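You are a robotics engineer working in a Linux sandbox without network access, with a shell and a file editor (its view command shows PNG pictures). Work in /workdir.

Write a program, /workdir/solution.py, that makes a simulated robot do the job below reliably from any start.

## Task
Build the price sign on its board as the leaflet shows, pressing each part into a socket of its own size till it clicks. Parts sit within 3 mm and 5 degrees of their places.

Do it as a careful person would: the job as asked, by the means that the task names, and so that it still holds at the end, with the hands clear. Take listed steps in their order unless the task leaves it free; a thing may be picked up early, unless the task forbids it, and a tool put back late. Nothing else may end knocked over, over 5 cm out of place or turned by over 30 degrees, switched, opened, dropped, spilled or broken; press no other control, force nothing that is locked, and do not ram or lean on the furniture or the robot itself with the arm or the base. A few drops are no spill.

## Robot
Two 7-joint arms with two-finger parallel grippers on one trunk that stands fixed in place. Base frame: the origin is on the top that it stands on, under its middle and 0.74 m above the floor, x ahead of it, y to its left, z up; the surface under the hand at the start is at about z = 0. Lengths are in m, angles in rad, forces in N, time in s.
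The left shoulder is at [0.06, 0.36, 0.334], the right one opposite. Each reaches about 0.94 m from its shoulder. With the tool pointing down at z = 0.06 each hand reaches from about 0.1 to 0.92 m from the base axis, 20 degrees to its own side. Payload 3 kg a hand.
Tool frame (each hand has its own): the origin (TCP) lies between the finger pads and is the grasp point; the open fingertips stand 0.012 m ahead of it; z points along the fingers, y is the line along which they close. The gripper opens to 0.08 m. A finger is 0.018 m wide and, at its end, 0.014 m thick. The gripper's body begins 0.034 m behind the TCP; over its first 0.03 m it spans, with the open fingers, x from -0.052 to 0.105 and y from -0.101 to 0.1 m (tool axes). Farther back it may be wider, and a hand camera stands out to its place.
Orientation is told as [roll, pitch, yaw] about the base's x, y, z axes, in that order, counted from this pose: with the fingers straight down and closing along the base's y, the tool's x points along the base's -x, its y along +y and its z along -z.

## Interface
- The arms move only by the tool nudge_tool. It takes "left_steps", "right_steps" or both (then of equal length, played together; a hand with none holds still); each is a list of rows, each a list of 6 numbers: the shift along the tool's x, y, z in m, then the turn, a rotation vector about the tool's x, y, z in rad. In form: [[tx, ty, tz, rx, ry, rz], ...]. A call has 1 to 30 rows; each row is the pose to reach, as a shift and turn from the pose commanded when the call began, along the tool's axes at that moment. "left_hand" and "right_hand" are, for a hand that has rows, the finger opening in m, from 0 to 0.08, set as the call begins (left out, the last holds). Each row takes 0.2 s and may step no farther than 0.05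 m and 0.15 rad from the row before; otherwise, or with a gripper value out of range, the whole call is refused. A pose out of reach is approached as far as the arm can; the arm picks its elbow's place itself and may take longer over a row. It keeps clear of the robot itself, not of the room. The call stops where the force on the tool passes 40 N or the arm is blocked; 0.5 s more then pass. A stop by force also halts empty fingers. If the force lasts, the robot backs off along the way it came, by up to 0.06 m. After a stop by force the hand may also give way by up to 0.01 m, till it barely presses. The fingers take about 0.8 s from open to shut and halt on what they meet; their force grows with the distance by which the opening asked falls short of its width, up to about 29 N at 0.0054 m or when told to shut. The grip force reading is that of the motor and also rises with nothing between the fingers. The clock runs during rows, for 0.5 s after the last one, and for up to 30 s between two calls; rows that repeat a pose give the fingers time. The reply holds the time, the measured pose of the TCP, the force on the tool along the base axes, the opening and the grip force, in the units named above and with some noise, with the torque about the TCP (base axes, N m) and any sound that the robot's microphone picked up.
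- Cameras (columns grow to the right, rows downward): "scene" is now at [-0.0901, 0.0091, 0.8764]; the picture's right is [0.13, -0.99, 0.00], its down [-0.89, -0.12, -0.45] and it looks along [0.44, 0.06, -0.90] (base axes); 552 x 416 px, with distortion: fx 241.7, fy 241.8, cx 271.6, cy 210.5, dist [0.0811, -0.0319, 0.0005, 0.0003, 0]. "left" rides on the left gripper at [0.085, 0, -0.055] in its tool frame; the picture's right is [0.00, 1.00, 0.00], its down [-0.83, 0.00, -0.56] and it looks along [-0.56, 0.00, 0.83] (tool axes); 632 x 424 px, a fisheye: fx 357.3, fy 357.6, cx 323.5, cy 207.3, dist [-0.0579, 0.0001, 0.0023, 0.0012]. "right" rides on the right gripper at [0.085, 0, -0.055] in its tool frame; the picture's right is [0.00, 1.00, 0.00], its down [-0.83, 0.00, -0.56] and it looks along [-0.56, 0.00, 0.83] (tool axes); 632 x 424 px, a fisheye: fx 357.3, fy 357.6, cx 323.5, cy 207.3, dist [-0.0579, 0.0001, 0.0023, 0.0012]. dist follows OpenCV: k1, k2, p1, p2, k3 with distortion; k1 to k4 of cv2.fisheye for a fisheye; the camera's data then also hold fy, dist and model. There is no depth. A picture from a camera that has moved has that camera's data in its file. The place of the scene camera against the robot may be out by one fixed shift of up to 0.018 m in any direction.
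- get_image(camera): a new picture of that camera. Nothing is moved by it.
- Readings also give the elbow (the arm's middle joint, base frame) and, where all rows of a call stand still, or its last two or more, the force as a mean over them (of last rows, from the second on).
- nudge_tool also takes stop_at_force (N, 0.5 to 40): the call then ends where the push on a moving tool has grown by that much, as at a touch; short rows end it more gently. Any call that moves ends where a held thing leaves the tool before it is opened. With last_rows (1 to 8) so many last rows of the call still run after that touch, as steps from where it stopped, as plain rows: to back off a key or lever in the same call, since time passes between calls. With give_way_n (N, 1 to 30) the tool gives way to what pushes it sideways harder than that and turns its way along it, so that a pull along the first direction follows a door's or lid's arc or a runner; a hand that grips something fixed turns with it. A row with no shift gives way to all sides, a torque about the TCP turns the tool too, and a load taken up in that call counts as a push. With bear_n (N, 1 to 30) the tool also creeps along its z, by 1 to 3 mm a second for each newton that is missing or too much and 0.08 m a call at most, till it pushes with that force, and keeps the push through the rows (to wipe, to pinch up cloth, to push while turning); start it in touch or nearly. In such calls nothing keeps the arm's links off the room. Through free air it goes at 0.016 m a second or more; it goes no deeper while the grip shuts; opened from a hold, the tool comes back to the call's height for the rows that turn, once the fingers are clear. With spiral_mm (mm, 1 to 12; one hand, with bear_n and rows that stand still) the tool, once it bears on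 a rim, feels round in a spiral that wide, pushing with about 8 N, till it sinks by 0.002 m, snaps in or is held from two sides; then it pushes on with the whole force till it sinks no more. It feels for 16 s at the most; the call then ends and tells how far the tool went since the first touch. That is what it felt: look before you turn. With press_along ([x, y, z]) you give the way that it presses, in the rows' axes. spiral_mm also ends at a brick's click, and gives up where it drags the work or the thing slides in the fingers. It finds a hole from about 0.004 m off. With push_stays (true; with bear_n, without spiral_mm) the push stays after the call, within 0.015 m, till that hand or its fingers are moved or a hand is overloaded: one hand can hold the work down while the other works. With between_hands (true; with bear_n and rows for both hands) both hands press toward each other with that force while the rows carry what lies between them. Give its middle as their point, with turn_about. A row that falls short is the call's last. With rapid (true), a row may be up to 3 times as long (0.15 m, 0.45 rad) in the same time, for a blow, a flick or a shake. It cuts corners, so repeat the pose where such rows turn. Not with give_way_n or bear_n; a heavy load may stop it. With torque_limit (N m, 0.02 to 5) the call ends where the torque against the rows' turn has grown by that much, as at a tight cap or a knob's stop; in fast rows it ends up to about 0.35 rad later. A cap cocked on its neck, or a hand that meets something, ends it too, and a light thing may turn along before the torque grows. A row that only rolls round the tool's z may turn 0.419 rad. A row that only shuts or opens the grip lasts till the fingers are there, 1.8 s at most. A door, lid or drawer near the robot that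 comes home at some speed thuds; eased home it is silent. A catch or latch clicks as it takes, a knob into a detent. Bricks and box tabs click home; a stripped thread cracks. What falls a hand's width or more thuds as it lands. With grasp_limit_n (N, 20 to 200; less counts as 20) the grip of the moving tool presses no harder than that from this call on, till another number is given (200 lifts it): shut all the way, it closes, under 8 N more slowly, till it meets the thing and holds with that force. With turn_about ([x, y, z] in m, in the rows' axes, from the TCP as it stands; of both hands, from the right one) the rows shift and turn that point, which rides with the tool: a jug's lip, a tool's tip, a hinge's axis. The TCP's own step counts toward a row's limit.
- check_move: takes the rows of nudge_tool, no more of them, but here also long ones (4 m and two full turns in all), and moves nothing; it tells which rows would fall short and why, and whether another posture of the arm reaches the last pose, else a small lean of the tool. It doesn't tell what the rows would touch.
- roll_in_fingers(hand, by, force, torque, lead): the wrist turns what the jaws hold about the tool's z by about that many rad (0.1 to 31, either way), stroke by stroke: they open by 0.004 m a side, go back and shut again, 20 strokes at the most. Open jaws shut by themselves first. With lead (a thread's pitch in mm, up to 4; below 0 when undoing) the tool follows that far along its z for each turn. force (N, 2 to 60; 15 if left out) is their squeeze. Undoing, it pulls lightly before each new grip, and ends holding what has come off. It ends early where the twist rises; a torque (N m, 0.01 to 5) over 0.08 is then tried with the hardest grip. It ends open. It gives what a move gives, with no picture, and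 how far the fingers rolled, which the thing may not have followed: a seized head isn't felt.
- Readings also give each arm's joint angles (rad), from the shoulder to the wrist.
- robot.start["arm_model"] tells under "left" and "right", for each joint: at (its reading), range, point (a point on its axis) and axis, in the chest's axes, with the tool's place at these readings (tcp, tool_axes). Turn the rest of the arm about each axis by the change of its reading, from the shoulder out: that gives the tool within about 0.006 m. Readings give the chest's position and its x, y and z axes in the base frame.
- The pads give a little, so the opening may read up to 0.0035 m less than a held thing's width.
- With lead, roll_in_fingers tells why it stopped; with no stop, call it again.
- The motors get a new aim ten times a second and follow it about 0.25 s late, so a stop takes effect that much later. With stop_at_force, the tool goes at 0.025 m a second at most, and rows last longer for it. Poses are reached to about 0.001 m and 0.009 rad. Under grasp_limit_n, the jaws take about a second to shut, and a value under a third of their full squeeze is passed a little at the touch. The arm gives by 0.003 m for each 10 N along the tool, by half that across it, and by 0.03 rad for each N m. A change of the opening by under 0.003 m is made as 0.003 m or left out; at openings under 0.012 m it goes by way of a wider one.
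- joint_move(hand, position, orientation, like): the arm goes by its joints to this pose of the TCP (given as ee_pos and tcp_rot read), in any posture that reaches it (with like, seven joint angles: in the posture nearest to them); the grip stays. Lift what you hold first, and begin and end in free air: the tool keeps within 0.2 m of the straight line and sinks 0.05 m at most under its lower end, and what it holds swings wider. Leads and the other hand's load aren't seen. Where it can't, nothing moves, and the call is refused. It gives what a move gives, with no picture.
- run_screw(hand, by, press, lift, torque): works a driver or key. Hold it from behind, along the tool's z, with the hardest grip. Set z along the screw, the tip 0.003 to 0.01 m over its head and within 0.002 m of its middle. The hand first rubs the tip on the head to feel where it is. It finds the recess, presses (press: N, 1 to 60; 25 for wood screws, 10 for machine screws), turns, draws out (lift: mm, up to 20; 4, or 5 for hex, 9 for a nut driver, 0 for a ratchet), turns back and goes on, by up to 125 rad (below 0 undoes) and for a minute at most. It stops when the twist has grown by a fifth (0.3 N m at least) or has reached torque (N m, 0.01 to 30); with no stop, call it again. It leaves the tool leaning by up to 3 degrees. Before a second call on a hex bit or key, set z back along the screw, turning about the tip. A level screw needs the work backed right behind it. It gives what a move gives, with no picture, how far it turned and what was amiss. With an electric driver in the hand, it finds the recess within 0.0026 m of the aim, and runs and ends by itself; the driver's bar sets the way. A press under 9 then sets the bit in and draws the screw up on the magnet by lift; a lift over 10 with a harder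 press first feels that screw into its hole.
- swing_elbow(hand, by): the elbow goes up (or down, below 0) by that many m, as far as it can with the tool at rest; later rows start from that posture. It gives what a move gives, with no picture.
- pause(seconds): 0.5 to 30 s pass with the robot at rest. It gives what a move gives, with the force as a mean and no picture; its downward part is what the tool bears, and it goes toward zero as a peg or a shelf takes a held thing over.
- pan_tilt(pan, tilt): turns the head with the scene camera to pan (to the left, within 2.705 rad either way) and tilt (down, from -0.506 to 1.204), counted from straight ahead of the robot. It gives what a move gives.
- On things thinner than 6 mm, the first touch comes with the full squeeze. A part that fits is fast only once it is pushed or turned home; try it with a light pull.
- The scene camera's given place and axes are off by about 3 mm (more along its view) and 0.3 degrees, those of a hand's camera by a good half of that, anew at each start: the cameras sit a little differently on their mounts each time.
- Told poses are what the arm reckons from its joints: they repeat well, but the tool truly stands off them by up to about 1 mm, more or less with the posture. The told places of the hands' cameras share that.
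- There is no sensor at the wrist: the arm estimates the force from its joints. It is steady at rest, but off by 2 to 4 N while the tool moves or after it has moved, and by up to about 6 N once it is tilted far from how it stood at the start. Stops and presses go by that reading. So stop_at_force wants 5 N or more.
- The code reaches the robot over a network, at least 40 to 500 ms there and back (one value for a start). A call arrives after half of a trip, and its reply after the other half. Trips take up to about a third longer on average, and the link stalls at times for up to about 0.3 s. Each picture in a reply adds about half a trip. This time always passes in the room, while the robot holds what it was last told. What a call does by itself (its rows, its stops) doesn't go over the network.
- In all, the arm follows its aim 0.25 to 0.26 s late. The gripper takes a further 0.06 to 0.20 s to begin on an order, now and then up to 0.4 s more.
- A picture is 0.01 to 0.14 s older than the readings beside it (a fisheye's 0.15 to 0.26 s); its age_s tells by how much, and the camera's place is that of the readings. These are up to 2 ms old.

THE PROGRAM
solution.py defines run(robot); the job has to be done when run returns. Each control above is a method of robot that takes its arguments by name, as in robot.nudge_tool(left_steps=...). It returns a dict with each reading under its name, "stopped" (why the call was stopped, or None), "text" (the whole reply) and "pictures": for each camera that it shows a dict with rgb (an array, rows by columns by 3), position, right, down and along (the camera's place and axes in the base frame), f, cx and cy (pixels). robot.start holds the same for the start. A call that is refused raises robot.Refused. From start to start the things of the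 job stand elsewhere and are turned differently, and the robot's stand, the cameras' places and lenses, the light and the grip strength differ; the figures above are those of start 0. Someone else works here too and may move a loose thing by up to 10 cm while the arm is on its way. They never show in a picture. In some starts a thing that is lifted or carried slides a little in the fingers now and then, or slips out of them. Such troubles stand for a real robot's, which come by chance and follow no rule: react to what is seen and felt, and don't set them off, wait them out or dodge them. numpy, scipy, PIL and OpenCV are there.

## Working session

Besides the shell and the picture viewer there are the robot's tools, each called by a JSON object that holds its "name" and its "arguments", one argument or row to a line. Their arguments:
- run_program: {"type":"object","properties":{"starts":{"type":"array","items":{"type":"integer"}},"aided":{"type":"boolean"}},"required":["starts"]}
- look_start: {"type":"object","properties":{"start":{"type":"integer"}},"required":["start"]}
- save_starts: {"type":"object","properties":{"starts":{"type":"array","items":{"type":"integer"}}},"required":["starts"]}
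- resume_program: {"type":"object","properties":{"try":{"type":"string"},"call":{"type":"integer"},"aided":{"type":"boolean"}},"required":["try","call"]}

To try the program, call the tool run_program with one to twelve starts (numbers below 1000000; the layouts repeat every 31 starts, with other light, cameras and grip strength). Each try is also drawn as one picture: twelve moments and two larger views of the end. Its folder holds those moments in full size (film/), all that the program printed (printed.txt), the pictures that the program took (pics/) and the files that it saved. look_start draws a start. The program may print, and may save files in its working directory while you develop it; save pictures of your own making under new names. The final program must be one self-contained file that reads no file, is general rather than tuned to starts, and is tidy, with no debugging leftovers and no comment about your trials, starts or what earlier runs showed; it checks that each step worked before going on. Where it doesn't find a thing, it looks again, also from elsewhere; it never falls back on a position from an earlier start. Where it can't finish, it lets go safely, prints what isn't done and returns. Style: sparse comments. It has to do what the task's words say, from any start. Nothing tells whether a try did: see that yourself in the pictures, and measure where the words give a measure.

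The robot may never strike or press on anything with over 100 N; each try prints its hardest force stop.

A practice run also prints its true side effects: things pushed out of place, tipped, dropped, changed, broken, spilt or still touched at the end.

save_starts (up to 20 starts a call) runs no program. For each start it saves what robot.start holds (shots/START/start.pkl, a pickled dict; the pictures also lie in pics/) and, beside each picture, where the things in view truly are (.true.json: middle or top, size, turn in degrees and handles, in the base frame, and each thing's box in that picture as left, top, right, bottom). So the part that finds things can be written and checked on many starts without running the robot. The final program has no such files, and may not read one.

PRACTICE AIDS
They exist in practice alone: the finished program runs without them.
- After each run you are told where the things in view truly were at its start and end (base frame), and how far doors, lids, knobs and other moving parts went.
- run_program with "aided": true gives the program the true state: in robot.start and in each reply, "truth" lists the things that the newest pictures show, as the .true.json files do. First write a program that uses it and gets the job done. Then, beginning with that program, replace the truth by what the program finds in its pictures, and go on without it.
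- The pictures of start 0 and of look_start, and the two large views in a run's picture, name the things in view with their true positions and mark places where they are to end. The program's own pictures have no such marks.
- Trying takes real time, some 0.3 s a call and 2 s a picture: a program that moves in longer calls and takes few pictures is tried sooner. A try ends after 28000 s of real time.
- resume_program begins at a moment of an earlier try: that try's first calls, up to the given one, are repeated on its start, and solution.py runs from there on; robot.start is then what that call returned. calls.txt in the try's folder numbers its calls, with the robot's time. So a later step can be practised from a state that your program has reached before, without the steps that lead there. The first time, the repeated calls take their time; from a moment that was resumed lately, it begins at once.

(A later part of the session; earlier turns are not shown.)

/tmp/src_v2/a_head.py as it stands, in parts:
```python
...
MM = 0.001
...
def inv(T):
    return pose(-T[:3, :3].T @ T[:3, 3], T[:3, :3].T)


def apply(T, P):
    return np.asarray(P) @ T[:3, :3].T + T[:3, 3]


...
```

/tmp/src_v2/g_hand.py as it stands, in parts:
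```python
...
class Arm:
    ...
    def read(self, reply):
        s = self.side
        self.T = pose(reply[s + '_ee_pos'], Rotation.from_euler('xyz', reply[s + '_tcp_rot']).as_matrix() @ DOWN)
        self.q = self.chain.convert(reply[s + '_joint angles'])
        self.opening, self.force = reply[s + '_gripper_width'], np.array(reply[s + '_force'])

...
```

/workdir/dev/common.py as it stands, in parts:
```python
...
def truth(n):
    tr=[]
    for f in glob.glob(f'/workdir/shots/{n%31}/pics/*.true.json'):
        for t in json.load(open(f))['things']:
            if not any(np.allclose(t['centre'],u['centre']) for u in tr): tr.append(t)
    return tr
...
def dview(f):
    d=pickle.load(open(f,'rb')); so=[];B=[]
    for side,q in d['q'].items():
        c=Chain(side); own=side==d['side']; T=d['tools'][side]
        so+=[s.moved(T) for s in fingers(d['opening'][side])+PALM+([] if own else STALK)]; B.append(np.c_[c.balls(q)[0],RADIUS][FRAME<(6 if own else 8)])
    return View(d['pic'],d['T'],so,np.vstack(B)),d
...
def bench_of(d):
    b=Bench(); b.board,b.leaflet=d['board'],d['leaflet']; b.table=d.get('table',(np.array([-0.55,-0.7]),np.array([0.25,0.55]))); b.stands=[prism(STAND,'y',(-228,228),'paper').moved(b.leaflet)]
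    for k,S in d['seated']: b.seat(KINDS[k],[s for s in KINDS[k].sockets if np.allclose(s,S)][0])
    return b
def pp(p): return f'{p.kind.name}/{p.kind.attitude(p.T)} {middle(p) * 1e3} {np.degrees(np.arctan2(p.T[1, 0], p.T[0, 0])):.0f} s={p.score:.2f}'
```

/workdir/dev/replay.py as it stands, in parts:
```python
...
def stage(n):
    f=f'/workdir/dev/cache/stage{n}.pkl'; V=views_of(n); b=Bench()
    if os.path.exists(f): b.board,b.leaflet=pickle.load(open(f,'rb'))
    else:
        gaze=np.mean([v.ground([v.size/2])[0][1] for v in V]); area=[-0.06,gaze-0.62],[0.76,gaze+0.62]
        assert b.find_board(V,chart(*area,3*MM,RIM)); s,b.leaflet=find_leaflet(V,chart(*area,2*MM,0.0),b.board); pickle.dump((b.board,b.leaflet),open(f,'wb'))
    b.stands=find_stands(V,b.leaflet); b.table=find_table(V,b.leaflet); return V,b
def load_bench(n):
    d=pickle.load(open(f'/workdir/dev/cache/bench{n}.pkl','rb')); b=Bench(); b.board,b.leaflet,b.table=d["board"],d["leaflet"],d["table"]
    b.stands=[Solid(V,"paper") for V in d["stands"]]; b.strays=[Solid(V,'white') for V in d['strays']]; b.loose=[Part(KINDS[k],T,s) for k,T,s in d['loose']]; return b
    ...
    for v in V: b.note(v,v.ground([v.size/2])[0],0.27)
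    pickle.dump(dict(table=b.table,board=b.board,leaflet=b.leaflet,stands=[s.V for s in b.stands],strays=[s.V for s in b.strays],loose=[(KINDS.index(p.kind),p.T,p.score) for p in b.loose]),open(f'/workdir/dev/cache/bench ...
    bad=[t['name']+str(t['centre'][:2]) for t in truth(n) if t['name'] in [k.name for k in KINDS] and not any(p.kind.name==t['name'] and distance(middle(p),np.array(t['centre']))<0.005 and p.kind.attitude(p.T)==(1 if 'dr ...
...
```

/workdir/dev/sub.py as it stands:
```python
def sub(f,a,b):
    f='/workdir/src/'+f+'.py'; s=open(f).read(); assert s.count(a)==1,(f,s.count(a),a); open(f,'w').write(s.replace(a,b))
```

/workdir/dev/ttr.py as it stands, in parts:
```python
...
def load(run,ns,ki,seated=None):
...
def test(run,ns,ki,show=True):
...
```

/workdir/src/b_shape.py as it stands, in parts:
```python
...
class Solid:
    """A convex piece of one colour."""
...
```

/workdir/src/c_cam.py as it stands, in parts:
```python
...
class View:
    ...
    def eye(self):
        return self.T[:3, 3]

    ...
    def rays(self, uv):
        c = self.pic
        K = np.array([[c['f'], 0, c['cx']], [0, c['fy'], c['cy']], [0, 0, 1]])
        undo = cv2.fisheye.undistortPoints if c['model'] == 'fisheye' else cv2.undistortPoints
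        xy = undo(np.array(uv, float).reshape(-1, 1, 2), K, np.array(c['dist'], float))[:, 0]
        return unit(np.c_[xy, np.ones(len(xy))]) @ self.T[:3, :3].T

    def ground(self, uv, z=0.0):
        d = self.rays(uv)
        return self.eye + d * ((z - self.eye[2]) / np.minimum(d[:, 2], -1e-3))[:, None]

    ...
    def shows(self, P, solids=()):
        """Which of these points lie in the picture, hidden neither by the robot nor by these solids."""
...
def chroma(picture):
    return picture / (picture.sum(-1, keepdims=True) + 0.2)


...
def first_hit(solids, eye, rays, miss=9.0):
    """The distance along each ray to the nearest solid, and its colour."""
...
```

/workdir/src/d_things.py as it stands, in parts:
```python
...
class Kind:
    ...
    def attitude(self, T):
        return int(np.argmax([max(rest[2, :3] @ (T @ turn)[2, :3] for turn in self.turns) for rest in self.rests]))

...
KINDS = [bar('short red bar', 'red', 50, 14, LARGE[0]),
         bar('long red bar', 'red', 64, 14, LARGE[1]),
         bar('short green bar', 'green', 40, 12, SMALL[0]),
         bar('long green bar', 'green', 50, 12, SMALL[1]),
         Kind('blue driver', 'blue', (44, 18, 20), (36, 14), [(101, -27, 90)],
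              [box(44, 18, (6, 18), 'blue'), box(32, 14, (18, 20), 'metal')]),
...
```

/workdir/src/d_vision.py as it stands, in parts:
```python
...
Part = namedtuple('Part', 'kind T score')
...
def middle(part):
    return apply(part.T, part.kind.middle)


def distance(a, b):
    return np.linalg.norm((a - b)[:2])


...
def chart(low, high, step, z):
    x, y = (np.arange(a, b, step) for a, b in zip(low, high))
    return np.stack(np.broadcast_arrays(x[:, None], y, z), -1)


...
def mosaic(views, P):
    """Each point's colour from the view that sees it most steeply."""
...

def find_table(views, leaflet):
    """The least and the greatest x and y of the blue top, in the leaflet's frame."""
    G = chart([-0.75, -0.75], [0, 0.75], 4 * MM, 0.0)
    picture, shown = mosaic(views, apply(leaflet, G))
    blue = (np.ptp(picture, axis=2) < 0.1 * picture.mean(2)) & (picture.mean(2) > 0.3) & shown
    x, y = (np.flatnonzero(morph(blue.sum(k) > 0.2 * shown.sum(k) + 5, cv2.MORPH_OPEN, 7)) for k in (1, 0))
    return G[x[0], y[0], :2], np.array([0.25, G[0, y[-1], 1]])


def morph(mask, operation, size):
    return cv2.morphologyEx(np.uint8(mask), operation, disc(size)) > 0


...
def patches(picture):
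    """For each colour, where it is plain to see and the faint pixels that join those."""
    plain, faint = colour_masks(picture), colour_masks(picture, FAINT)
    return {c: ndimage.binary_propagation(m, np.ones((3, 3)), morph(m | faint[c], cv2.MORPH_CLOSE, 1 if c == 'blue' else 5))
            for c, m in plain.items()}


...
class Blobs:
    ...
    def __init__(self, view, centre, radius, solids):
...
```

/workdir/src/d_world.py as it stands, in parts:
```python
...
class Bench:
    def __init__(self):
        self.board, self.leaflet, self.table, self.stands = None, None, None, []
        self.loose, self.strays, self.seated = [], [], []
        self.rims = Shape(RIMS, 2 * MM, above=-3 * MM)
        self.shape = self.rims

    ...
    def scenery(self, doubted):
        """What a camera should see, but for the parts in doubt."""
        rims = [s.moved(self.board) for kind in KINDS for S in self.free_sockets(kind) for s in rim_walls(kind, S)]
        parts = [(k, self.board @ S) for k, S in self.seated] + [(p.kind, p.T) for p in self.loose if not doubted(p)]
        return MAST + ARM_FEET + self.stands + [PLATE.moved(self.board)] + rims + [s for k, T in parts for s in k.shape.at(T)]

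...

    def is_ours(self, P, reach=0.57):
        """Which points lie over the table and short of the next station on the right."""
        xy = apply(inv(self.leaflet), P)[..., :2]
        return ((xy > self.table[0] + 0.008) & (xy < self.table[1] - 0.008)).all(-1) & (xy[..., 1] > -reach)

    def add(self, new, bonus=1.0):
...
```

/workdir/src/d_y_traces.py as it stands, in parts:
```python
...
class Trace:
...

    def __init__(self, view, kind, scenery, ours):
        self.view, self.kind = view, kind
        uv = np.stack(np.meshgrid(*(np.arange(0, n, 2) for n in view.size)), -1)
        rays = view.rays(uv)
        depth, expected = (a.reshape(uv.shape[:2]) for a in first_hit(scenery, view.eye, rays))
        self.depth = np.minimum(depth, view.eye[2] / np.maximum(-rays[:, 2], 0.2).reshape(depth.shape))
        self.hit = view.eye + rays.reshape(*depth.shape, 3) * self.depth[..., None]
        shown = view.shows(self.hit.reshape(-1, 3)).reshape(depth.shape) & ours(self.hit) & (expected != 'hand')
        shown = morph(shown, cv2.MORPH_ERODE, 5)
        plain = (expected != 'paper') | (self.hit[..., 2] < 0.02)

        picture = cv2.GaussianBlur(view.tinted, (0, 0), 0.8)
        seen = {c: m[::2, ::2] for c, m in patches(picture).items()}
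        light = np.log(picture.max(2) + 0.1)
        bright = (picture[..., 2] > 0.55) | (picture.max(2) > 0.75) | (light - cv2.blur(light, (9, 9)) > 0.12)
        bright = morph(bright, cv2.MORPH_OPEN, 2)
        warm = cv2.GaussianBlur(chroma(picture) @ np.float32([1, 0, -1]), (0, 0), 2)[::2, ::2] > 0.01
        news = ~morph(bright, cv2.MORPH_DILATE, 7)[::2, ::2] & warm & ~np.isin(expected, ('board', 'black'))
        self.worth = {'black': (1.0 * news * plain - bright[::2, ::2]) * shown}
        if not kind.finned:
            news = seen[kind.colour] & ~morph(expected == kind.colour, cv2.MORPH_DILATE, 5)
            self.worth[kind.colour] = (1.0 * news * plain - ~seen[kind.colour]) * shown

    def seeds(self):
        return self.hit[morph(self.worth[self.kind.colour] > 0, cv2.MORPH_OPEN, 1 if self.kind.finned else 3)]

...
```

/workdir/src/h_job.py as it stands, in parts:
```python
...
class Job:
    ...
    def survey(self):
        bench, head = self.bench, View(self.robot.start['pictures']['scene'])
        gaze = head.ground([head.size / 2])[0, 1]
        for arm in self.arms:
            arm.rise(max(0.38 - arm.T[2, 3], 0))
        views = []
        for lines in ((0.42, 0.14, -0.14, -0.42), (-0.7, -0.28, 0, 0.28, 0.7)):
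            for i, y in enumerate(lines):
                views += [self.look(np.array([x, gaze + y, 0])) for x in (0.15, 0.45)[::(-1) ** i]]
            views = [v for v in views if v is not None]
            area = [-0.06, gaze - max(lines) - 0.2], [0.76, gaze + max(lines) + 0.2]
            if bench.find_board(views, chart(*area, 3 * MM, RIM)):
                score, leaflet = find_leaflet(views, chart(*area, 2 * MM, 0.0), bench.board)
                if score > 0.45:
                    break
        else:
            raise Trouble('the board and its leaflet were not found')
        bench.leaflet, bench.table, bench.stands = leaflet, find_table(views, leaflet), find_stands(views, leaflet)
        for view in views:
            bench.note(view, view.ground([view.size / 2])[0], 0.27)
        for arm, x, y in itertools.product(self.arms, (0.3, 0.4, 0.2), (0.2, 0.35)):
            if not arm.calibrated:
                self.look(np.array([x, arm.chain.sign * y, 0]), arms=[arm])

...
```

```bash
cd /workdir/dev; export OMP_NUM_THREADS=1; cat > t.py <<'E'
from replay import *
names=[k.name for k in KINDS]
for n in range(31):
    new=load_bench(n).loose; old=[Part(KINDS[k],T,s) for k,T,s in pickle.load(open(f'/tmp/cache_v2/bench{n}.pkl','rb'))['loose']]
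    for t in truth(n):
        if t['name'] not in names or 'driver' in t['name']: continue
        c=np.array(t['centre']); ok=lambda L:any(p.kind.name==t['name'] and distance(middle(p),c)<0.005 and p.kind.attitude(p.T)==0 for p in L)
        if not ok(new) or not ok(old): print(n,t['name'],c*1e3,t['tilt'],'| new',[pp(p) for p in new if distance(middle(p),c)<0.02],'| old',[pp(p) for p in old if distance(middle(p),c)<0.02])
E
python3 t.py
```

```text
0 yellow dot [467. 171.   7.] 90 | new ['yellow dot/1 [466.68 171.27   9.  ] 110 s=0.72'] | old ['yellow dot/0 [465.25 170.39   7.  ] 111 s=0.80']
2 long green bar [ 188. -217.    6.] 90 | new ['long green bar/0 [ 186.56 -217.65    6.  ] 70 s=0.75'] | old ['long green bar/1 [ 190.04 -219.39    9.  ] 70 s=0.82']
4 long red bar [366. 215.   7.] 90 | new ['long red bar/0 [364.09 214.1    7.  ] 133 s=0.72'] | old ['long red bar/1 [368.89 213.79   9.  ] 133 s=0.81']
5 short red bar [338. 389.   7.] 90 | new ['short red bar/1 [338.76 384.79   9.  ] -176 s=0.68'] | old ['short red bar/0 [336.71 387.68   7.  ] 4 s=0.81']
6 long red bar [451. 200.   7.] 90 | new ['long red bar/1 [445.1  196.22   9.  ] 104 s=0.69'] | old ['long red bar/1 [445.1  196.22   9.  ] 104 s=0.74']
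8 long red bar [100. 169.   7.] 90 | new ['long red bar/1 [ 96.58 165.61   9.  ] 137 s=0.72'] | old ['long red bar/0 [ 97.68 167.5    7.  ] -43 s=0.81']
8 long green bar [ 341. -268.    6.] 90 | new ['short green bar/0 [ 340.4  -273.14    6.  ] 98 s=0.83'] | old ['long green bar/0 [ 339.79 -268.37    6.  ] 97 s=0.84']
9 short red bar [256. 368.   7.] 90 | new ['long red bar/1 [258.41 370.85   9.  ] 63 s=0.77'] | old ['short red bar/0 [254.47 367.5    7.  ] 62 s=0.84']
9 long red bar [261. 479.   7.] 90 | new ['long red bar/1 [262.64 475.55   9.  ] -171 s=0.74'] | old ['long red bar/0 [259.59 478.76   7.  ] 9 s=0.85']
9 yellow dot [432. 484.   7.] 90 | new ['yellow dot/1 [432.39 487.02   9.  ] 150 s=0.72'] | old ['yellow dot/0 [430.13 483.36   7.  ] 151 s=0.72']
14 short red bar [108. 222.   7.] 90 | new ['short red bar/1 [103.69 218.84   9.  ] 105 s=0.70'] | old ['short red bar/1 [103.69 218.84   9.  ] 105 s=0.81']
14 short red bar [214. 177.   7.] 90 | new ['short red bar/1 [209.15 175.93   9.  ] 47 s=0.71'] | old ['short red bar/1 [209.15 175.93   9.  ] 47 s=0.81']
14 long red bar [378. 322.   7.] 90 | new ['long red bar/1 [376.52 324.     9.  ] 48 s=0.71'] | old ['long red bar/1 [376.52 324.     9.  ] 48 s=0.82']
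16 long red bar [470. 321.   7.] 90 | new ['long red bar/0 [470.58 322.23   7.  ] -111 s=0.74'] | old ['long red bar/1 [467.13 320.92   9.  ] 70 s=0.81']
16 long green bar [225. -43.   6.] 90 | new ['long green bar/1 [219.59 -42.55   9.  ] 90 s=0.67'] | old ['long green bar/1 [219.58 -42.56   9.  ] 90 s=0.78']
17 long red bar [460. 318.   7.] 90 | new ['long red bar/1 [462.68 320.53   9.  ] 94 s=0.68'] | old ['long red bar/1 [461.41 315.85   9.  ] 93 s=0.79']
18 short red bar [320. 500.   7.] 90 | new ['short red bar/1 [319.35 503.14   9.  ] -157 s=0.74'] | old ['short red bar/0 [318.22 500.06   7.  ] -157 s=0.82']
19 short green bar [ 173. -177.    6.] 90 | new ['short green bar/0 [ 171.69 -180.39    6.  ] -69 s=0.72'] | old ['short green bar/1 [ 169.88 -183.48    9.  ] 112 s=0.82']
19 short green bar [ 524. -247.    6.] 90 | new ['short green bar/0 [ 522.97 -248.57    6.  ] -157 s=0.70'] | old ['short green bar/1 [ 519.06 -247.3     9.  ] -156 s=0.81']
19 long green bar [ 473. -183.    6.] 90 | new ['long green bar/0 [ 471.61 -184.72    6.  ] -62 s=0.72'] | old ['long green bar/1 [ 468.81 -182.59    9.  ] 118 s=0.83']
20 short red bar [387. 423.   7.] 90 | new ['short red bar/1 [382.57 425.31   9.  ] -163 s=0.71'] | old ['short red bar/0 [386.14 422.6    7.  ] -163 s=0.82']
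21 short red bar [174. 269.   7.] 90 | new ['short red bar/1 [175.69 264.64   9.  ] 89 s=0.67'] | old ['short red bar/1 [175.69 264.64   9.  ] 89 s=0.76']
21 short green bar [ 387. -404.    6.] 90 | new ['short green bar/0 [ 385.15 -403.86    6.  ] 158 s=0.74'] | old ['short green bar/1 [ 388.19 -401.88    9.  ] 159 s=0.83']
21 long green bar [ 517. -229.    6.] 90 | new ['long green bar/0 [ 516.37 -229.31    6.  ] -85 s=0.74'] | old ['long green bar/1 [ 512.48 -227.56    9.  ] 95 s=0.83']
23 short red bar [323. 298.   7.] 90 | new ['short red bar/0 [318.21 296.16   7.  ] -66 s=0.72'] | old ['short red bar/0 [320.87 294.37   7.  ] -67 s=0.76']
23 long red bar [410. 409.   7.] 90 | new ['long red bar/0 [403.98 406.94   7.  ] -93 s=0.76'] | old ['long red bar/0 [403.98 406.94   7.  ] -93 s=0.74']
23 yellow dot [375. 286.   7.] 90 | new ['yellow dot/0 [372.36 281.44   7.  ] -68 s=0.67'] | old ['yellow dot/0 [372.35 281.43   7.  ] -68 s=0.65']
26 long red bar [270. 278.   7.] 90 | new ['long red bar/1 [274.46 281.89   9.  ] 130 s=0.72'] | old ['long red bar/0 [268.83 278.23   7.  ] 130 s=0.81']
27 long green bar [438. 108.   6.] 90 | new ['long green bar/0 [435.89 104.04   6.  ] -65 s=0.76'] | old ['long green bar/1 [433.01 105.91   9.  ] 115 s=0.80']
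27 yellow dot [508. 218.   7.] 90 | new ['yellow dot/1 [504.8  216.81   9.  ] 108 s=0.68'] | old ['yellow dot/0 [506.85 215.99   7.  ] -73 s=0.65']
28 short green bar [274. -54.   6.] 90 | new ['short green bar/0 [271.2  -52.84   6.  ] 58 s=0.79'] | old ['short green bar/1 [274.47 -58.1    9.  ] 60 s=0.84']
29 long red bar [493. 185.   7.] 90 | new ['long red bar/1 [488.14 183.76   9.  ] 68 s=0.70'] | old ['long red bar/0 [492.48 183.79   7.  ] -112 s=0.81']
29 long red bar [488.  73.   7.] 90 | new ['long red bar/1 [483.98  72.     9.  ] 125 s=0.66'] | old ['long red bar/1 [483.97  72.     9.  ] 125 s=0.74']
29 long green bar [ 487. -225.    6.] 90 | new ['long green bar/0 [ 486.02 -224.83    6.  ] 85 s=0.74'] | old ['long green bar/1 [ 488.9  -223.23    9.  ] 86 s=0.82']
30 long red bar [322. 284.   7.] 90 | new ['long red bar/0 [319.97 284.74   7.  ] 157 s=0.70'] | old ['long red bar/1 [323.1  286.92   9.  ] 156 s=0.81']
```

```bash
cd /workdir/dev; export OMP_NUM_THREADS=1; python3 - <<'E'
from sub import sub
sub('d_vision','''    x, y = (np.flatnonzero(morph(blue.sum(k) > 0.2 * shown.sum(k) + 5, cv2.MORPH_OPEN, 7)) for k in (1, 0))
    return G[x[0], y[0], :2], np.array([0.25, G[0, y[-1], 1]])
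''','''    runs = (ndimage.label(morph(blue.sum(k) > 0.15 * shown.sum(k), cv2.MORPH_CLOSE, 3)[:, 0])[0] for k in (1, 0))
    x, y = (np.flatnonzero(r == np.bincount(r[r > 0]).argmax()) for r in runs)
    return G[x[0], y[0], :2], np.array([0.25, G[0, y[-1], 1]])
''')
E
cat > t.py <<'E'
from replay import *
for n in range(31):
    V,b=stage(n); print(n,np.round([b.table[0][0]+b.leaflet[0,3],b.table[0][1],b.table[1][1]],3).tolist(),end='; ')
E
python3 t.py; python3 - <<'E'
from ttr import *
for n in (1004,1006,1014,1016,1018,1020,1029,1031,1040,1042,1044): test('024_start30',[n],6,False)
E
```

```text
0 [-0.058, -0.75, 0.602]; 1 [-0.062, -0.75, 0.586]; 2 [-0.076, -0.75, 0.746]; 3 [-0.058, -0.75, 0.582]; 4 [-0.062, -0.75, 0.578]; 5 [-0.058, -0.75, 0.586]; 6 [-0.06, -0.75, 0.59]; 7 [-0.068, -0.75, 0.61]; 8 [-0.082, -0.75, 0.614]; 9 [-0.06, -0.75, 0.61]; 10 [-0.06, -0.75, 0.57]; 11 [-0.062, -0.75, 0.614]; 12 [-0.06, -0.75, 0.694]; 13 [-0.068, -0.75, 0.562]; 14 [-0.062, -0.75, 0.554]; 15 [-0.068, -0.75, 0.598]; 16 [-0.058, -0.75, 0.586]; 17 [-0.058, -0.75, 0.582]; 18 [-0.064, -0.75, 0.582]; 19 [-0.058, -0.75, 0.582]; 20 [-0.068, -0.75, 0.586]; 21 [-0.08, -0.75, 0.55]; 22 [-0.062, -0.75, 0.65]; 23 [-0.056, -0.75, 0.586]; 24 [-0.058, -0.75, 0.594]; 25 [-0.06, -0.75, 0.61]; 26 [-0.116, -0.75, 0.35]; 27 [-0.066, -0.75, 0.614]; 28 [-0.058, -0.75, 0.626]; 29 [-0.058, -0.75, 0.586]; 30 [-0.072, -0.75, 0.538]; 024_start30 [1004] 0.3s 0.0s None None None sockets [0.0]
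024_start30 [1006] 0.3s 0.0s None None None sockets [0.0]
024_start30 [1014] 0.4s 0.6s visor/0 [457.35 178.66   8.18] 167 s=0.14 [166.71  -4.19 101.22] [0.14] sockets [-0.01]
024_start30 [1016] 0.4s 0.6s visor/0 [751.45 381.22   8.48] 83 s=0.57 [82.64  0.17 88.56] [0.57] sockets [-0.05]
024_start30 [1018] 0.4s 0.7s visor/0 [286.02 105.17  43.3 ] -178 s=0.22 [-178.49   -4.12   62.53] [0.22] sockets [0.0]
024_start30 [1020] 0.4s 0.6s visor/0 [ -6.72 714.39  14.11] -46 s=0.34 [-45.56  -0.24 126.1 ] [0.34] sockets [0.0]
024_start30 [1029] 0.4s 0.6s visor/1 [ 26.76 686.24  25.37] 179 s=0.51 [178.7    8.41 -35.19] [0.51] sockets [0.0]
024_start30 [1031] 0.4s 0.0s None None None sockets [0.0]
024_start30 [1040] 0.3s 0.6s visor/0 [ 33.48 715.73  13.63] 180 s=0.50 [179.99   5.04  80.65] [0.5] sockets [0.0]
024_start30 [1042] 0.4s 0.6s visor/0 [102.76 708.67  12.44] 179 s=0.48 [179.05   0.8  119.38] [0.48] sockets [-0.01]
024_start30 [1044] 0.3s 0.0s None None None sockets [0.0]
```

```bash
cd /workdir/dev; export OMP_NUM_THREADS=1; python3 - <<'E'
from sub import sub
s=open('/workdir/src/d_vision.py').read()
a=s.index('def find_table'); b=s.index('def morph(mask')
s=s[:a]+'''def find_edge(views, leaflet):
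    """How far to the left of the leaflet's middle the blue table ends."""
    G = chart([-0.3, 0.5], [0, 0.72], 3 * MM, 0.0)
    picture, shown = mosaic(views, apply(leaflet, G))
    r, g, b = np.moveaxis(chroma(picture), -1, 0)
    other = ((g - (r + b) / 2 > 0.03) | (picture.mean(2) < 0.3)) & shown
    return G[0, np.argmax(np.r_[other.sum(0) > 0.5 * shown.sum(0) + 5, True]) - 1, 1]


'''+s[b:]
open('/workdir/src/d_vision.py','w').write(s)
sub('d_world','''    def is_ours(self, P, reach=0.57):
        """Which points lie over the table and short of the next station on the right."""
        xy = apply(inv(self.leaflet), P)[..., :2]
        return ((xy > self.table[0] + 0.008) & (xy < self.table[1] - 0.008)).all(-1) & (xy[..., 1] > -reach)
''','''    def is_ours(self, P, margin=0.0):
        """Which points lie over the table; the margin keeps off its back and off the next station on the right."""
        x, y, _ = np.moveaxis(apply(inv(self.leaflet), P), -1, 0)
        return (P[..., 0] > 0) & (x < 0.25 - margin) & (y > margin - 0.57) & (y < self.edge - 0.012)
''')
sub('d_world','self.board, self.leaflet, self.table,','self.board, self.leaflet, self.edge,')
sub('h_job','bench.table, bench.stands = leaflet, find_table(','bench.edge, bench.stands = leaflet, find_edge(')
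sub('d_y_traces','''    def __init__(self, view, kind, scenery, ours):''','''    def __init__(self, view, kind, scenery, is_ours):''')
sub('d_y_traces','''& ours(self.hit) &''','''& is_ours(self.hit, 0.13) &''')
E
sed -i 's/b.table=find_table(/b.edge=find_edge(/; s/b.table=d\["board"\],d\["leaflet"\],d\["table"\]/b.edge=d["board"],d["leaflet"],d["edge"]/; s/table=b.table/edge=b.edge/' replay.py
sed -i "s/b.table=d.get('table',(np.array(\[-0.55,-0.7\]),np.array(\[0.25,0.55\])))/b.edge=d.get('edge',0.535)/" common.py
cat > t.py <<'E'
from replay import *
for n in range(31):
    V,b=stage(n); print(n,round(b.edge,3),end='; ')
E
python3 t.py; python3 - <<'E'
from ttr import *
test('024_start30',[1014,1018],6,True)
E
```

```text
0 0.611; 1 0.584; 2 0.629; 3 0.596; 4 0.584; 5 0.593; 6 0.596; 7 0.611; 8 0.611; 9 0.614; 10 0.569; 11 0.614; 12 0.689; 13 0.563; 14 0.557; 15 0.602; 16 0.587; 17 0.584; 18 0.59; 19 0.587; 20 0.587; 21 0.548; 22 0.65; 23 0.59; 24 0.605; 25 0.611; 26 0.59; 27 0.611; 28 0.632; 29 0.593; 30 0.542; 024_start30 [1014, 1018] 0.8s 1.1s visor/0 [462.02 163.71   7.54] 152 s=0.06 [151.75   0.23  92.79] [0.13, 0.0] sockets [-0.0]
```

View /workdir/dev/m0.png

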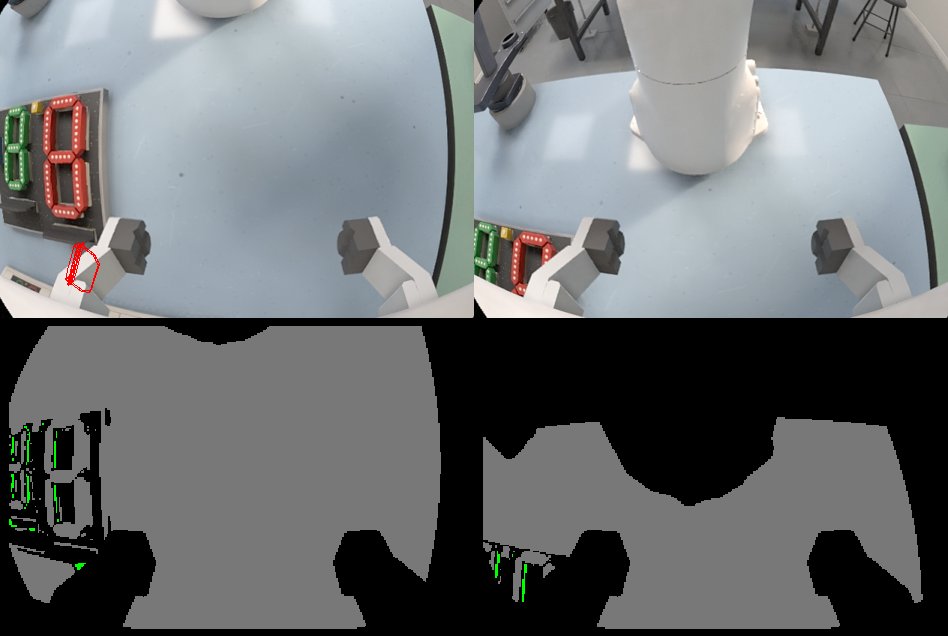

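```bash
cd /workdir/dev; export OMP_NUM_THREADS=1; python3 - <<'E'
from ttr import *
good=[]
for f in sorted(glob.glob('/workdir/runs/024_start30/v1*_look.pkl')):
    v,d=dview(f); c=v.ground([v.size/2])[0]
    if distance(c,d['board'][:3,3])<0.17: good.append(int(f.split('/v')[1][:4])); print(good[-1],np.round(v.eye*1e3),np.round(c*1e3),end=' '); test('024_start30',good[-1:],6,False)
test('024_start30',good[:4],6,True)
E
```

```text
1052 [293.  94. 212.] [295.  89.   0.] 024_start30 [1052] 0.4s 0.6s visor/1 [372.97  64.85  42.92] -92 s=0.36 [-92.31   1.97  44.61] [0.36] sockets [0.25]
1078 [395. 153. 211.] [425. 195.   0.] 024_start30 [1078] 0.4s 0.6s visor/0 [423.62 160.12  24.55] -97 s=0.39 [ -96.92   -8.52 -162.46] [0.39] sockets [0.12]
1091 [411. 141. 297.] [455. 201.   0.] 024_start30 [1091] 0.4s 0.6s visor/0 [433.22 175.82  33.76] 95 s=0.18 [ 95.01  41.32 159.17] [0.18] sockets [0.0]
1093 [417. 169. 218.] [419. 163.   0.] 024_start30 [1093] 0.4s 0.6s visor/0 [432.22 163.76  19.98] 85 s=0.39 [ 84.74   1.63 150.  ] [0.39] sockets [0.09]
1106 [296.  97. 230.] [328.  40.   0.] 024_start30 [1106] 0.4s 0.6s visor/0 [388.83  55.31  28.49] 90 s=0.33 [ 90.3   -2.65 101.39] [0.33] sockets [0.13]
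1124 [423. 177. 208.] [427. 173.   0.] 024_start30 [1124] 0.4s 0.6s visor/0 [431.66 170.55  23.  ] 88 s=0.47 [ 88.     5.22 161.31] [0.47] sockets [0.08]
1135 [376. 207. 299.] [457. 201.   0.] 024_start30 [1135] 0.4s 0.7s visor/0 [431.95 162.72  21.27] 85 s=0.71 [  85.29    0.37 -176.14] [0.71] sockets [-0.07]
1137 [349. 115. 232.] [290.  -1.   0.] 024_start30 [1137] 0.4s 0.6s visor/0 [454.16  38.79   6.48] -60 s=0.11 [-60.03  -0.4  101.9 ] [0.11] sockets [0.01]
1147 [432. 117. 296.] [437. 110.   0.] 024_start30 [1147] 0.4s 0.6s visor/1 [354.91 146.81  59.  ] -170 s=0.88 [-170.32  -13.08   43.99] [0.88] sockets [-0.08]
1149 [387. 168. 212.] [417. 209.   0.] 024_start30 [1149] 0.4s 0.6s visor/0 [348.99 152.29  55.8 ] -174 s=0.77 [-174.45   -5.04   55.32] [0.77] sockets [-0.08]
1167 [350. 239. 277.] [286. 237.   0.] 024_start30 [1167] 0.3s 0.6s visor/0 [442.67 200.88  21.88] -136 s=0.16 [-136.37    1.56 -145.03] [0.16] sockets [0.0]
1169 [279. 238. 277.] [283. 232.   0.] 024_start30 [1169] 0.4s 0.7s visor/1 [423.72 183.62  27.69] 103 s=0.30 [102.73 -10.98 -24.2 ] [0.3] sockets [0.01]
024_start30 [1052, 1078, 1091, 1093] 1.5s 1.6s visor/0 [427.4  164.95  20.8 ] 83 s=0.15 [ 82.56  -2.14 154.15] [0.01, 0.22, 0.13, 0.24] sockets [0.11]
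```

View /workdir/dev/m0.png

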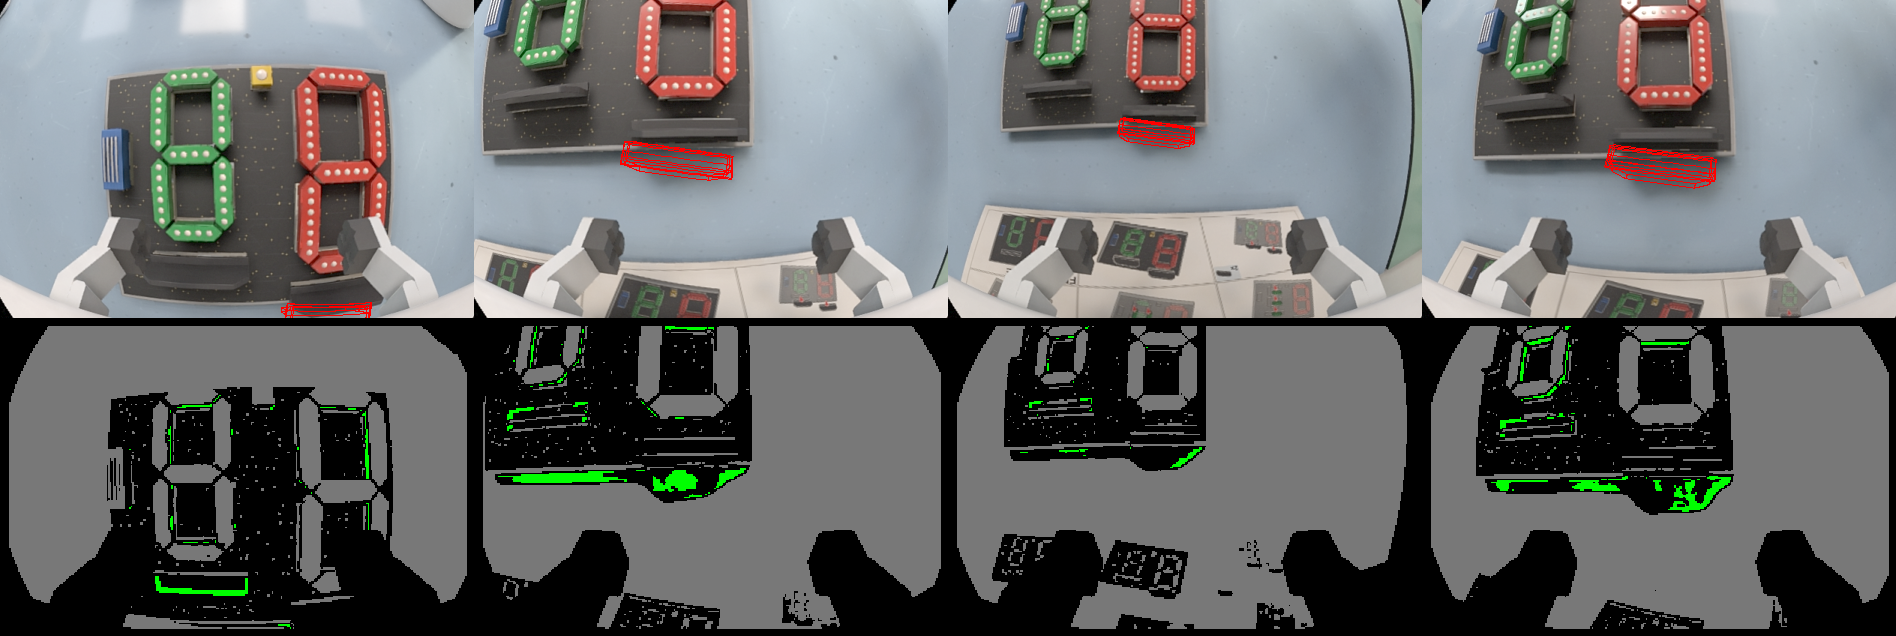

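```bash
cd /workdir/dev; export OMP_NUM_THREADS=1; cat > t.py <<'E'
from replay import *
def stats(v,b,vis):
    pic=cv2.GaussianBlur(v.tinted,(0,0),1.5); w=np.log((pic[...,0]+.02)/(pic[...,2]+.02))[::2,::2]; dark=pic[::2,::2,2]
    uv=np.stack(np.meshgrid(*(np.arange(0,n,2) for n in v.size)),-1); rays=v.rays(uv)
    sc=b.scenery(lambda p:False)+b.strays; d,e=(a.reshape(w.shape) for a in first_hit(sc,v.eye,rays))
    hit=v.eye+rays*np.minimum(d.ravel(),v.eye[2]/np.maximum(-rays[:,2],.2))[:,None]; ok=(v.shows(hit)&b.is_ours(hit,0.13)).reshape(w.shape)
    ok=morph(ok,cv2.MORPH_ERODE,7); er=lambda m,n=5:morph(m,cv2.MORPH_ERODE,n)&ok
    sh=er(e=='',7)&(dark<0.55)
    return w[er(e=='board')],w[er(e=='black')],dark[er(e=='black')],w[sh],dark[sh]
for n in range(31):
    V,b=stage(n); c=pickle.load(open(f'cache/bench{n}.pkl','rb')); b.loose=[Part(KINDS[k],T,s) for k,T,s in c['loose']]; b.strays=[Solid(x,'white') for x in c['strays']]
    S=[np.concatenate(x) for x in zip(*[stats(v,b,0) for v in V])]
    f=lambda x,q:np.percentile(x,q) if len(x)>10 else None
    print(n,'plate',f(S[0],[10,50]),'visor w',f(S[1],[10,50]),'dark',f(S[2],[50,90]),'shadow',len(S[3]),f(S[3],[50,90,98]),f(S[4],[5,50]))
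E
python3 t.py
```

```text
0 plate [0.25 0.3 ] visor w [0.24 0.28] dark [0.24 0.29] shadow 297 [-0.02  0.01  0.02] [0.4 0.5]
1 plate [0.24 0.3 ] visor w [0.24 0.28] dark [0.22 0.4 ] shadow 7200 [-0.06 -0.02  0.01] [0.43 0.52]
2 plate [0.2  0.27] visor w [0.19 0.25] dark [0.31 0.37] shadow 1579 [-0.05 -0.02 -0.  ] [0.41 0.52]
3 plate [0.2  0.28] visor w [0.19 0.24] dark [0.28 0.34] shadow 716 [-0.02  0.    0.01] [0.32 0.43]
4 plate [0.24 0.29] visor w [0.21 0.27] dark [0.28 0.41] shadow 421 [-0.01  0.01  0.02] [0.38 0.47]
5 plate [0.26 0.3 ] visor w [0.27 0.3 ] dark [0.37 0.41] shadow 502 [-0.01  0.    0.01] [0.37 0.45]
6 plate [0.28 0.31] visor w [0.28 0.3 ] dark [0.34 0.46] shadow 737 [-0.01  0.01  0.04] [0.36 0.47]
7 plate [0.24 0.29] visor w [0.25 0.29] dark [0.26 0.4 ] shadow 560 [-0.01  0.01  0.04] [0.38 0.47]
8 plate [0.27 0.31] visor w [0.27 0.29] dark [0.32 0.46] shadow 19469 [0.   0.04 0.06] [0.44 0.51]
9 plate [0.23 0.29] visor w [0.2  0.28] dark [0.33 0.52] shadow 4259 [-0.07 -0.03  0.  ] [0.42 0.52]
10 plate [0.26 0.29] visor w [0.25 0.29] dark [0.29 0.48] shadow 573 [-0.02  0.    0.02] [0.32 0.44]
11 plate [0.23 0.28] visor w [0.24 0.3 ] dark [0.29 0.35] shadow 852 [-0.02  0.01  0.02] [0.32 0.46]
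12 plate [0.25 0.3 ] visor w [0.23 0.26] dark [0.16 0.26] shadow 2100 [-0.04  0.02  0.06] [0.43 0.52]
13 plate [0.22 0.26] visor w [0.22 0.27] dark [0.28 0.38] shadow 293 [-0.06 -0.02  0.  ] [0.42 0.5 ]
14 plate [0.28 0.31] visor w [0.28 0.31] dark [0.28 0.37] shadow 431 [0.   0.03 0.07] [0.39 0.5 ]
15 plate [0.26 0.31] visor w [0.25 0.3 ] dark [0.23 0.32] shadow 2753 [-0.03 -0.    0.02] [0.41 0.52]
16 plate [0.26 0.29] visor w [0.24 0.27] dark [0.31 0.41] shadow 838 [-0.03 -0.01  0.03] [0.33 0.43]
17 plate [0.27 0.3 ] visor w [0.28 0.33] dark [0.36 0.42] shadow 12713 [-0.    0.04  0.07] [0.44 0.52]
18 plate [0.25 0.29] visor w [0.25 0.28] dark [0.35 0.39] shadow 612 [-0.03 -0.01  0.01] [0.36 0.45]
19 plate [0.27 0.3 ] visor w [0.27 0.29] dark [0.27 0.33] shadow 384 [-0.02  0.01  0.03] [0.37 0.48]
20 plate [0.24 0.29] visor w [0.26 0.28] dark [0.3  0.44] shadow 2927 [-0.05 -0.01 -0.  ] [0.39 0.52]
21 plate [0.24 0.29] visor w [0.22 0.27] dark [0.3  0.35] shadow 560 [-0.01  0.02  0.03] [0.35 0.43]
22 plate [0.23 0.27] visor w [0.23 0.27] dark [0.26 0.42] shadow 750 [-0.04 -0.01  0.01] [0.39 0.5 ]
23 plate [0.28 0.32] visor w [0.28 0.31] dark [0.29 0.39] shadow 708 [0.01 0.03 0.04] [0.33 0.44]
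24 plate [0.27 0.31] visor w [0.27 0.3 ] dark [0.27 0.31] shadow 10836 [-0.02  0.03  0.05] [0.45 0.53]
25 plate [0.28 0.33] visor w [0.29 0.31] dark [0.24 0.39] shadow 4975 [0.02 0.05 0.08] [0.43 0.51]
26 plate [0.29 0.32] visor w [0.29 0.32] dark [0.3 0.4] shadow 1720 [0.01 0.12 0.13] [0.29 0.49]
27 plate [0.28 0.31] visor w [0.28 0.3 ] dark [0.36 0.42] shadow 3825 [-0.01  0.01  0.03] [0.41 0.52]
28 plate [0.28 0.32] visor w [0.28 0.32] dark [0.18 0.36] shadow 9626 [-0.01  0.03  0.07] [0.39 0.49]
29 plate [0.27 0.3 ] visor w [0.27 0.29] dark [0.37 0.47] shadow 431 [0.   0.03 0.06] [0.42 0.47]
30 plate [0.3  0.33] visor w [0.3  0.33] dark [0.26 0.38] shadow 565 [0.02 0.04 0.05] [0.36 0.46]
```

```bash
cd /workdir/dev; export OMP_NUM_THREADS=1; python3 - <<'E'
s=open('/workdir/src/d_y_traces.py').read()
a=s.index("        seen = {c: m"); b=s.index("    def seeds")
s=s[:a]+'''        r, _, b = np.moveaxis(picture, -1, 0)
        light = np.log(r + 0.1)
        # Black plastic is warmer than the blue table in shadow. Dim rims show as ridges.
        black, ridge = (b < 0.55) & (r < 0.75) & (cv2.blur(r - 1.17 * b, (5, 5)) > 0), light - cv2.blur(light, (9, 9)) > 0.12
        news = morph(black & ~ridge | morph(black, cv2.MORPH_ERODE, 1) & False, cv2.MORPH_CLOSE, 2)
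        news = morph(news, cv2.MORPH_ERODE, 7)[::2, ::2] & ~np.isin(expected, ('board', 'black'))
        belied = ~black[::2, ::2] | ridge[::2, ::2] & morph(expected == 'white', cv2.MORPH_DILATE, 3)
        self.worth = {'black': (1.0 * news * plain - belied) * shown}
        if not kind.finned:
            seen = patches(picture)[kind.colour][::2, ::2]
            news = seen & ~morph(expected == kind.colour, cv2.MORPH_DILATE, 5)
            self.worth[kind.colour] = (1.0 * news * plain - ~seen) * shown

'''+s[b:]
s=s.replace('''        news = morph(black & ~ridge | morph(black, cv2.MORPH_ERODE, 1) & False, cv2.MORPH_CLOSE, 2)
        news = morph(news, cv2.MORPH_ERODE, 7)[::2, ::2] & ~np.isin(expected, ('board', 'black'))
        belied = ~black[::2, ::2] | ridge[::2, ::2] & morph(expected == 'white', cv2.MORPH_DILATE, 3)
        self.worth = {'black': (1.0 * news * plain - belied) * shown}
''','''        rims = cv2.resize(np.uint8(morph(expected == 'white', cv2.MORPH_DILATE, 5)), b.shape[::-1]) > 0
        black = morph(black & ~(ridge & rims), cv2.MORPH_CLOSE, 2)
        news = morph(black, cv2.MORPH_ERODE, 7)[::2, ::2] & ~np.isin(expected, ('board', 'black'))
        self.worth = {'black': (1.0 * news * plain - ~black[::2, ::2]) * shown}
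''')
open('/workdir/src/d_y_traces.py','w').write(s)
E
python3 - <<'E'
from ttr import *
for n in (1052,1078,1091,1093,1106,1124,1135,1137,1147,1149,1167,1169): test('024_start30',[n],6,False)
for ns in ([684],[686],[694],[696],[684,686,694,696]): test('024_start28',ns,6,False)
test('024_start30',[1052,1078,1091,1093],6,True)
E
```

```text
024_start30 [1052] 0.3s 0.6s visor/0 [388.09  63.99  28.09] 95 s=0.38 [94.87 -2.38 98.89] [0.38] sockets [0.25]
024_start30 [1078] 0.3s 0.5s visor/0 [374.66  32.38  31.9 ] -152 s=0.18 [-152.03   -8.21 -112.88] [0.18] sockets [0.15]
024_start30 [1091] 0.2s 0.5s visor/0 [334.39  86.73  40.9 ] -160 s=0.30 [-159.56   -0.92  102.63] [0.3] sockets [0.06]
024_start30 [1093] 0.2s 0.5s visor/0 [308.37  83.4   39.07] -9 s=0.24 [-9.1  -2.82 79.  ] [0.24] sockets [0.11]
024_start30 [1106] 0.2s 0.5s visor/0 [389.59  61.17  29.13] 92 s=0.35 [92.12 -4.02 95.78] [0.35] sockets [0.17]
024_start30 [1124] 0.2s 0.5s visor/0 [338.25 101.22  41.14] -51 s=0.25 [-50.73   4.47 169.72] [0.25] sockets [0.1]
024_start30 [1135] 0.3s 0.5s visor/0 [375.97  56.61  30.99] -92 s=0.20 [-91.87  -0.57 121.59] [0.2] sockets [-0.02]
024_start30 [1137] 0.3s 0.5s visor/0 [269.68  84.53  42.5 ] -92 s=0.37 [-91.61  -1.34  96.46] [0.37] sockets [0.01]
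024_start30 [1147] 0.3s 0.6s visor/0 [348.52 145.74  51.91] 180 s=0.89 [179.92  -5.67 130.56] [0.89] sockets [-0.07]
024_start30 [1149] 0.3s 0.6s visor/0 [349.21 152.25  51.55] -172 s=0.84 [-172.11    1.57   60.  ] [0.84] sockets [-0.08]
024_start30 [1167] 0.3s 0.6s visor/0 [387.98  90.9   27.52] -107 s=0.19 [-106.9    -5.58  102.16] [0.19] sockets [0.0]
024_start30 [1169] 0.3s 0.6s visor/0 [486.6 186.9   5.7] 89 s=0.00 [ 89.5    0.02 100.2 ] [0.0] sockets [0.01]
024_start28 [684] 0.2s 0.6s visor/0 [536.9  123.01  22.33] -91 s=0.71 [-90.58  -3.18 165.13] [0.71] sockets [-0.38]
024_start28 [686] 0.3s 0.6s visor/1 [541.31 123.51  32.62] 95 s=0.55 [95.23 10.1  16.39] [0.55] sockets [-0.2]
024_start28 [694] 0.5s 0.7s visor/0 [533.58 126.83  21.27] 90 s=0.77 [  90.15    0.37 -174.56] [0.77] sockets [-0.2]
024_start28 [696] 0.3s 0.5s visor/1 [534.82 120.23  28.78] 101 s=0.52 [100.55  13.02   8.91] [0.52] sockets [-0.17]
024_start28 [684, 686, 694, 696] 1.1s 1.6s visor/0 [535.57 124.99  21.37] -92 s=0.54 [-92.13   0.79 168.62] [0.66, 0.44, 0.64, 0.41] sockets [-0.24]
024_start30 [1052, 1078, 1091, 1093] 0.9s 1.6s visor/1 [372.01  60.62  42.45] 91 s=0.17 [ 90.84  -0.47 -17.37] [0.25, 0.18, 0.05, 0.2] sockets [0.14]
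```

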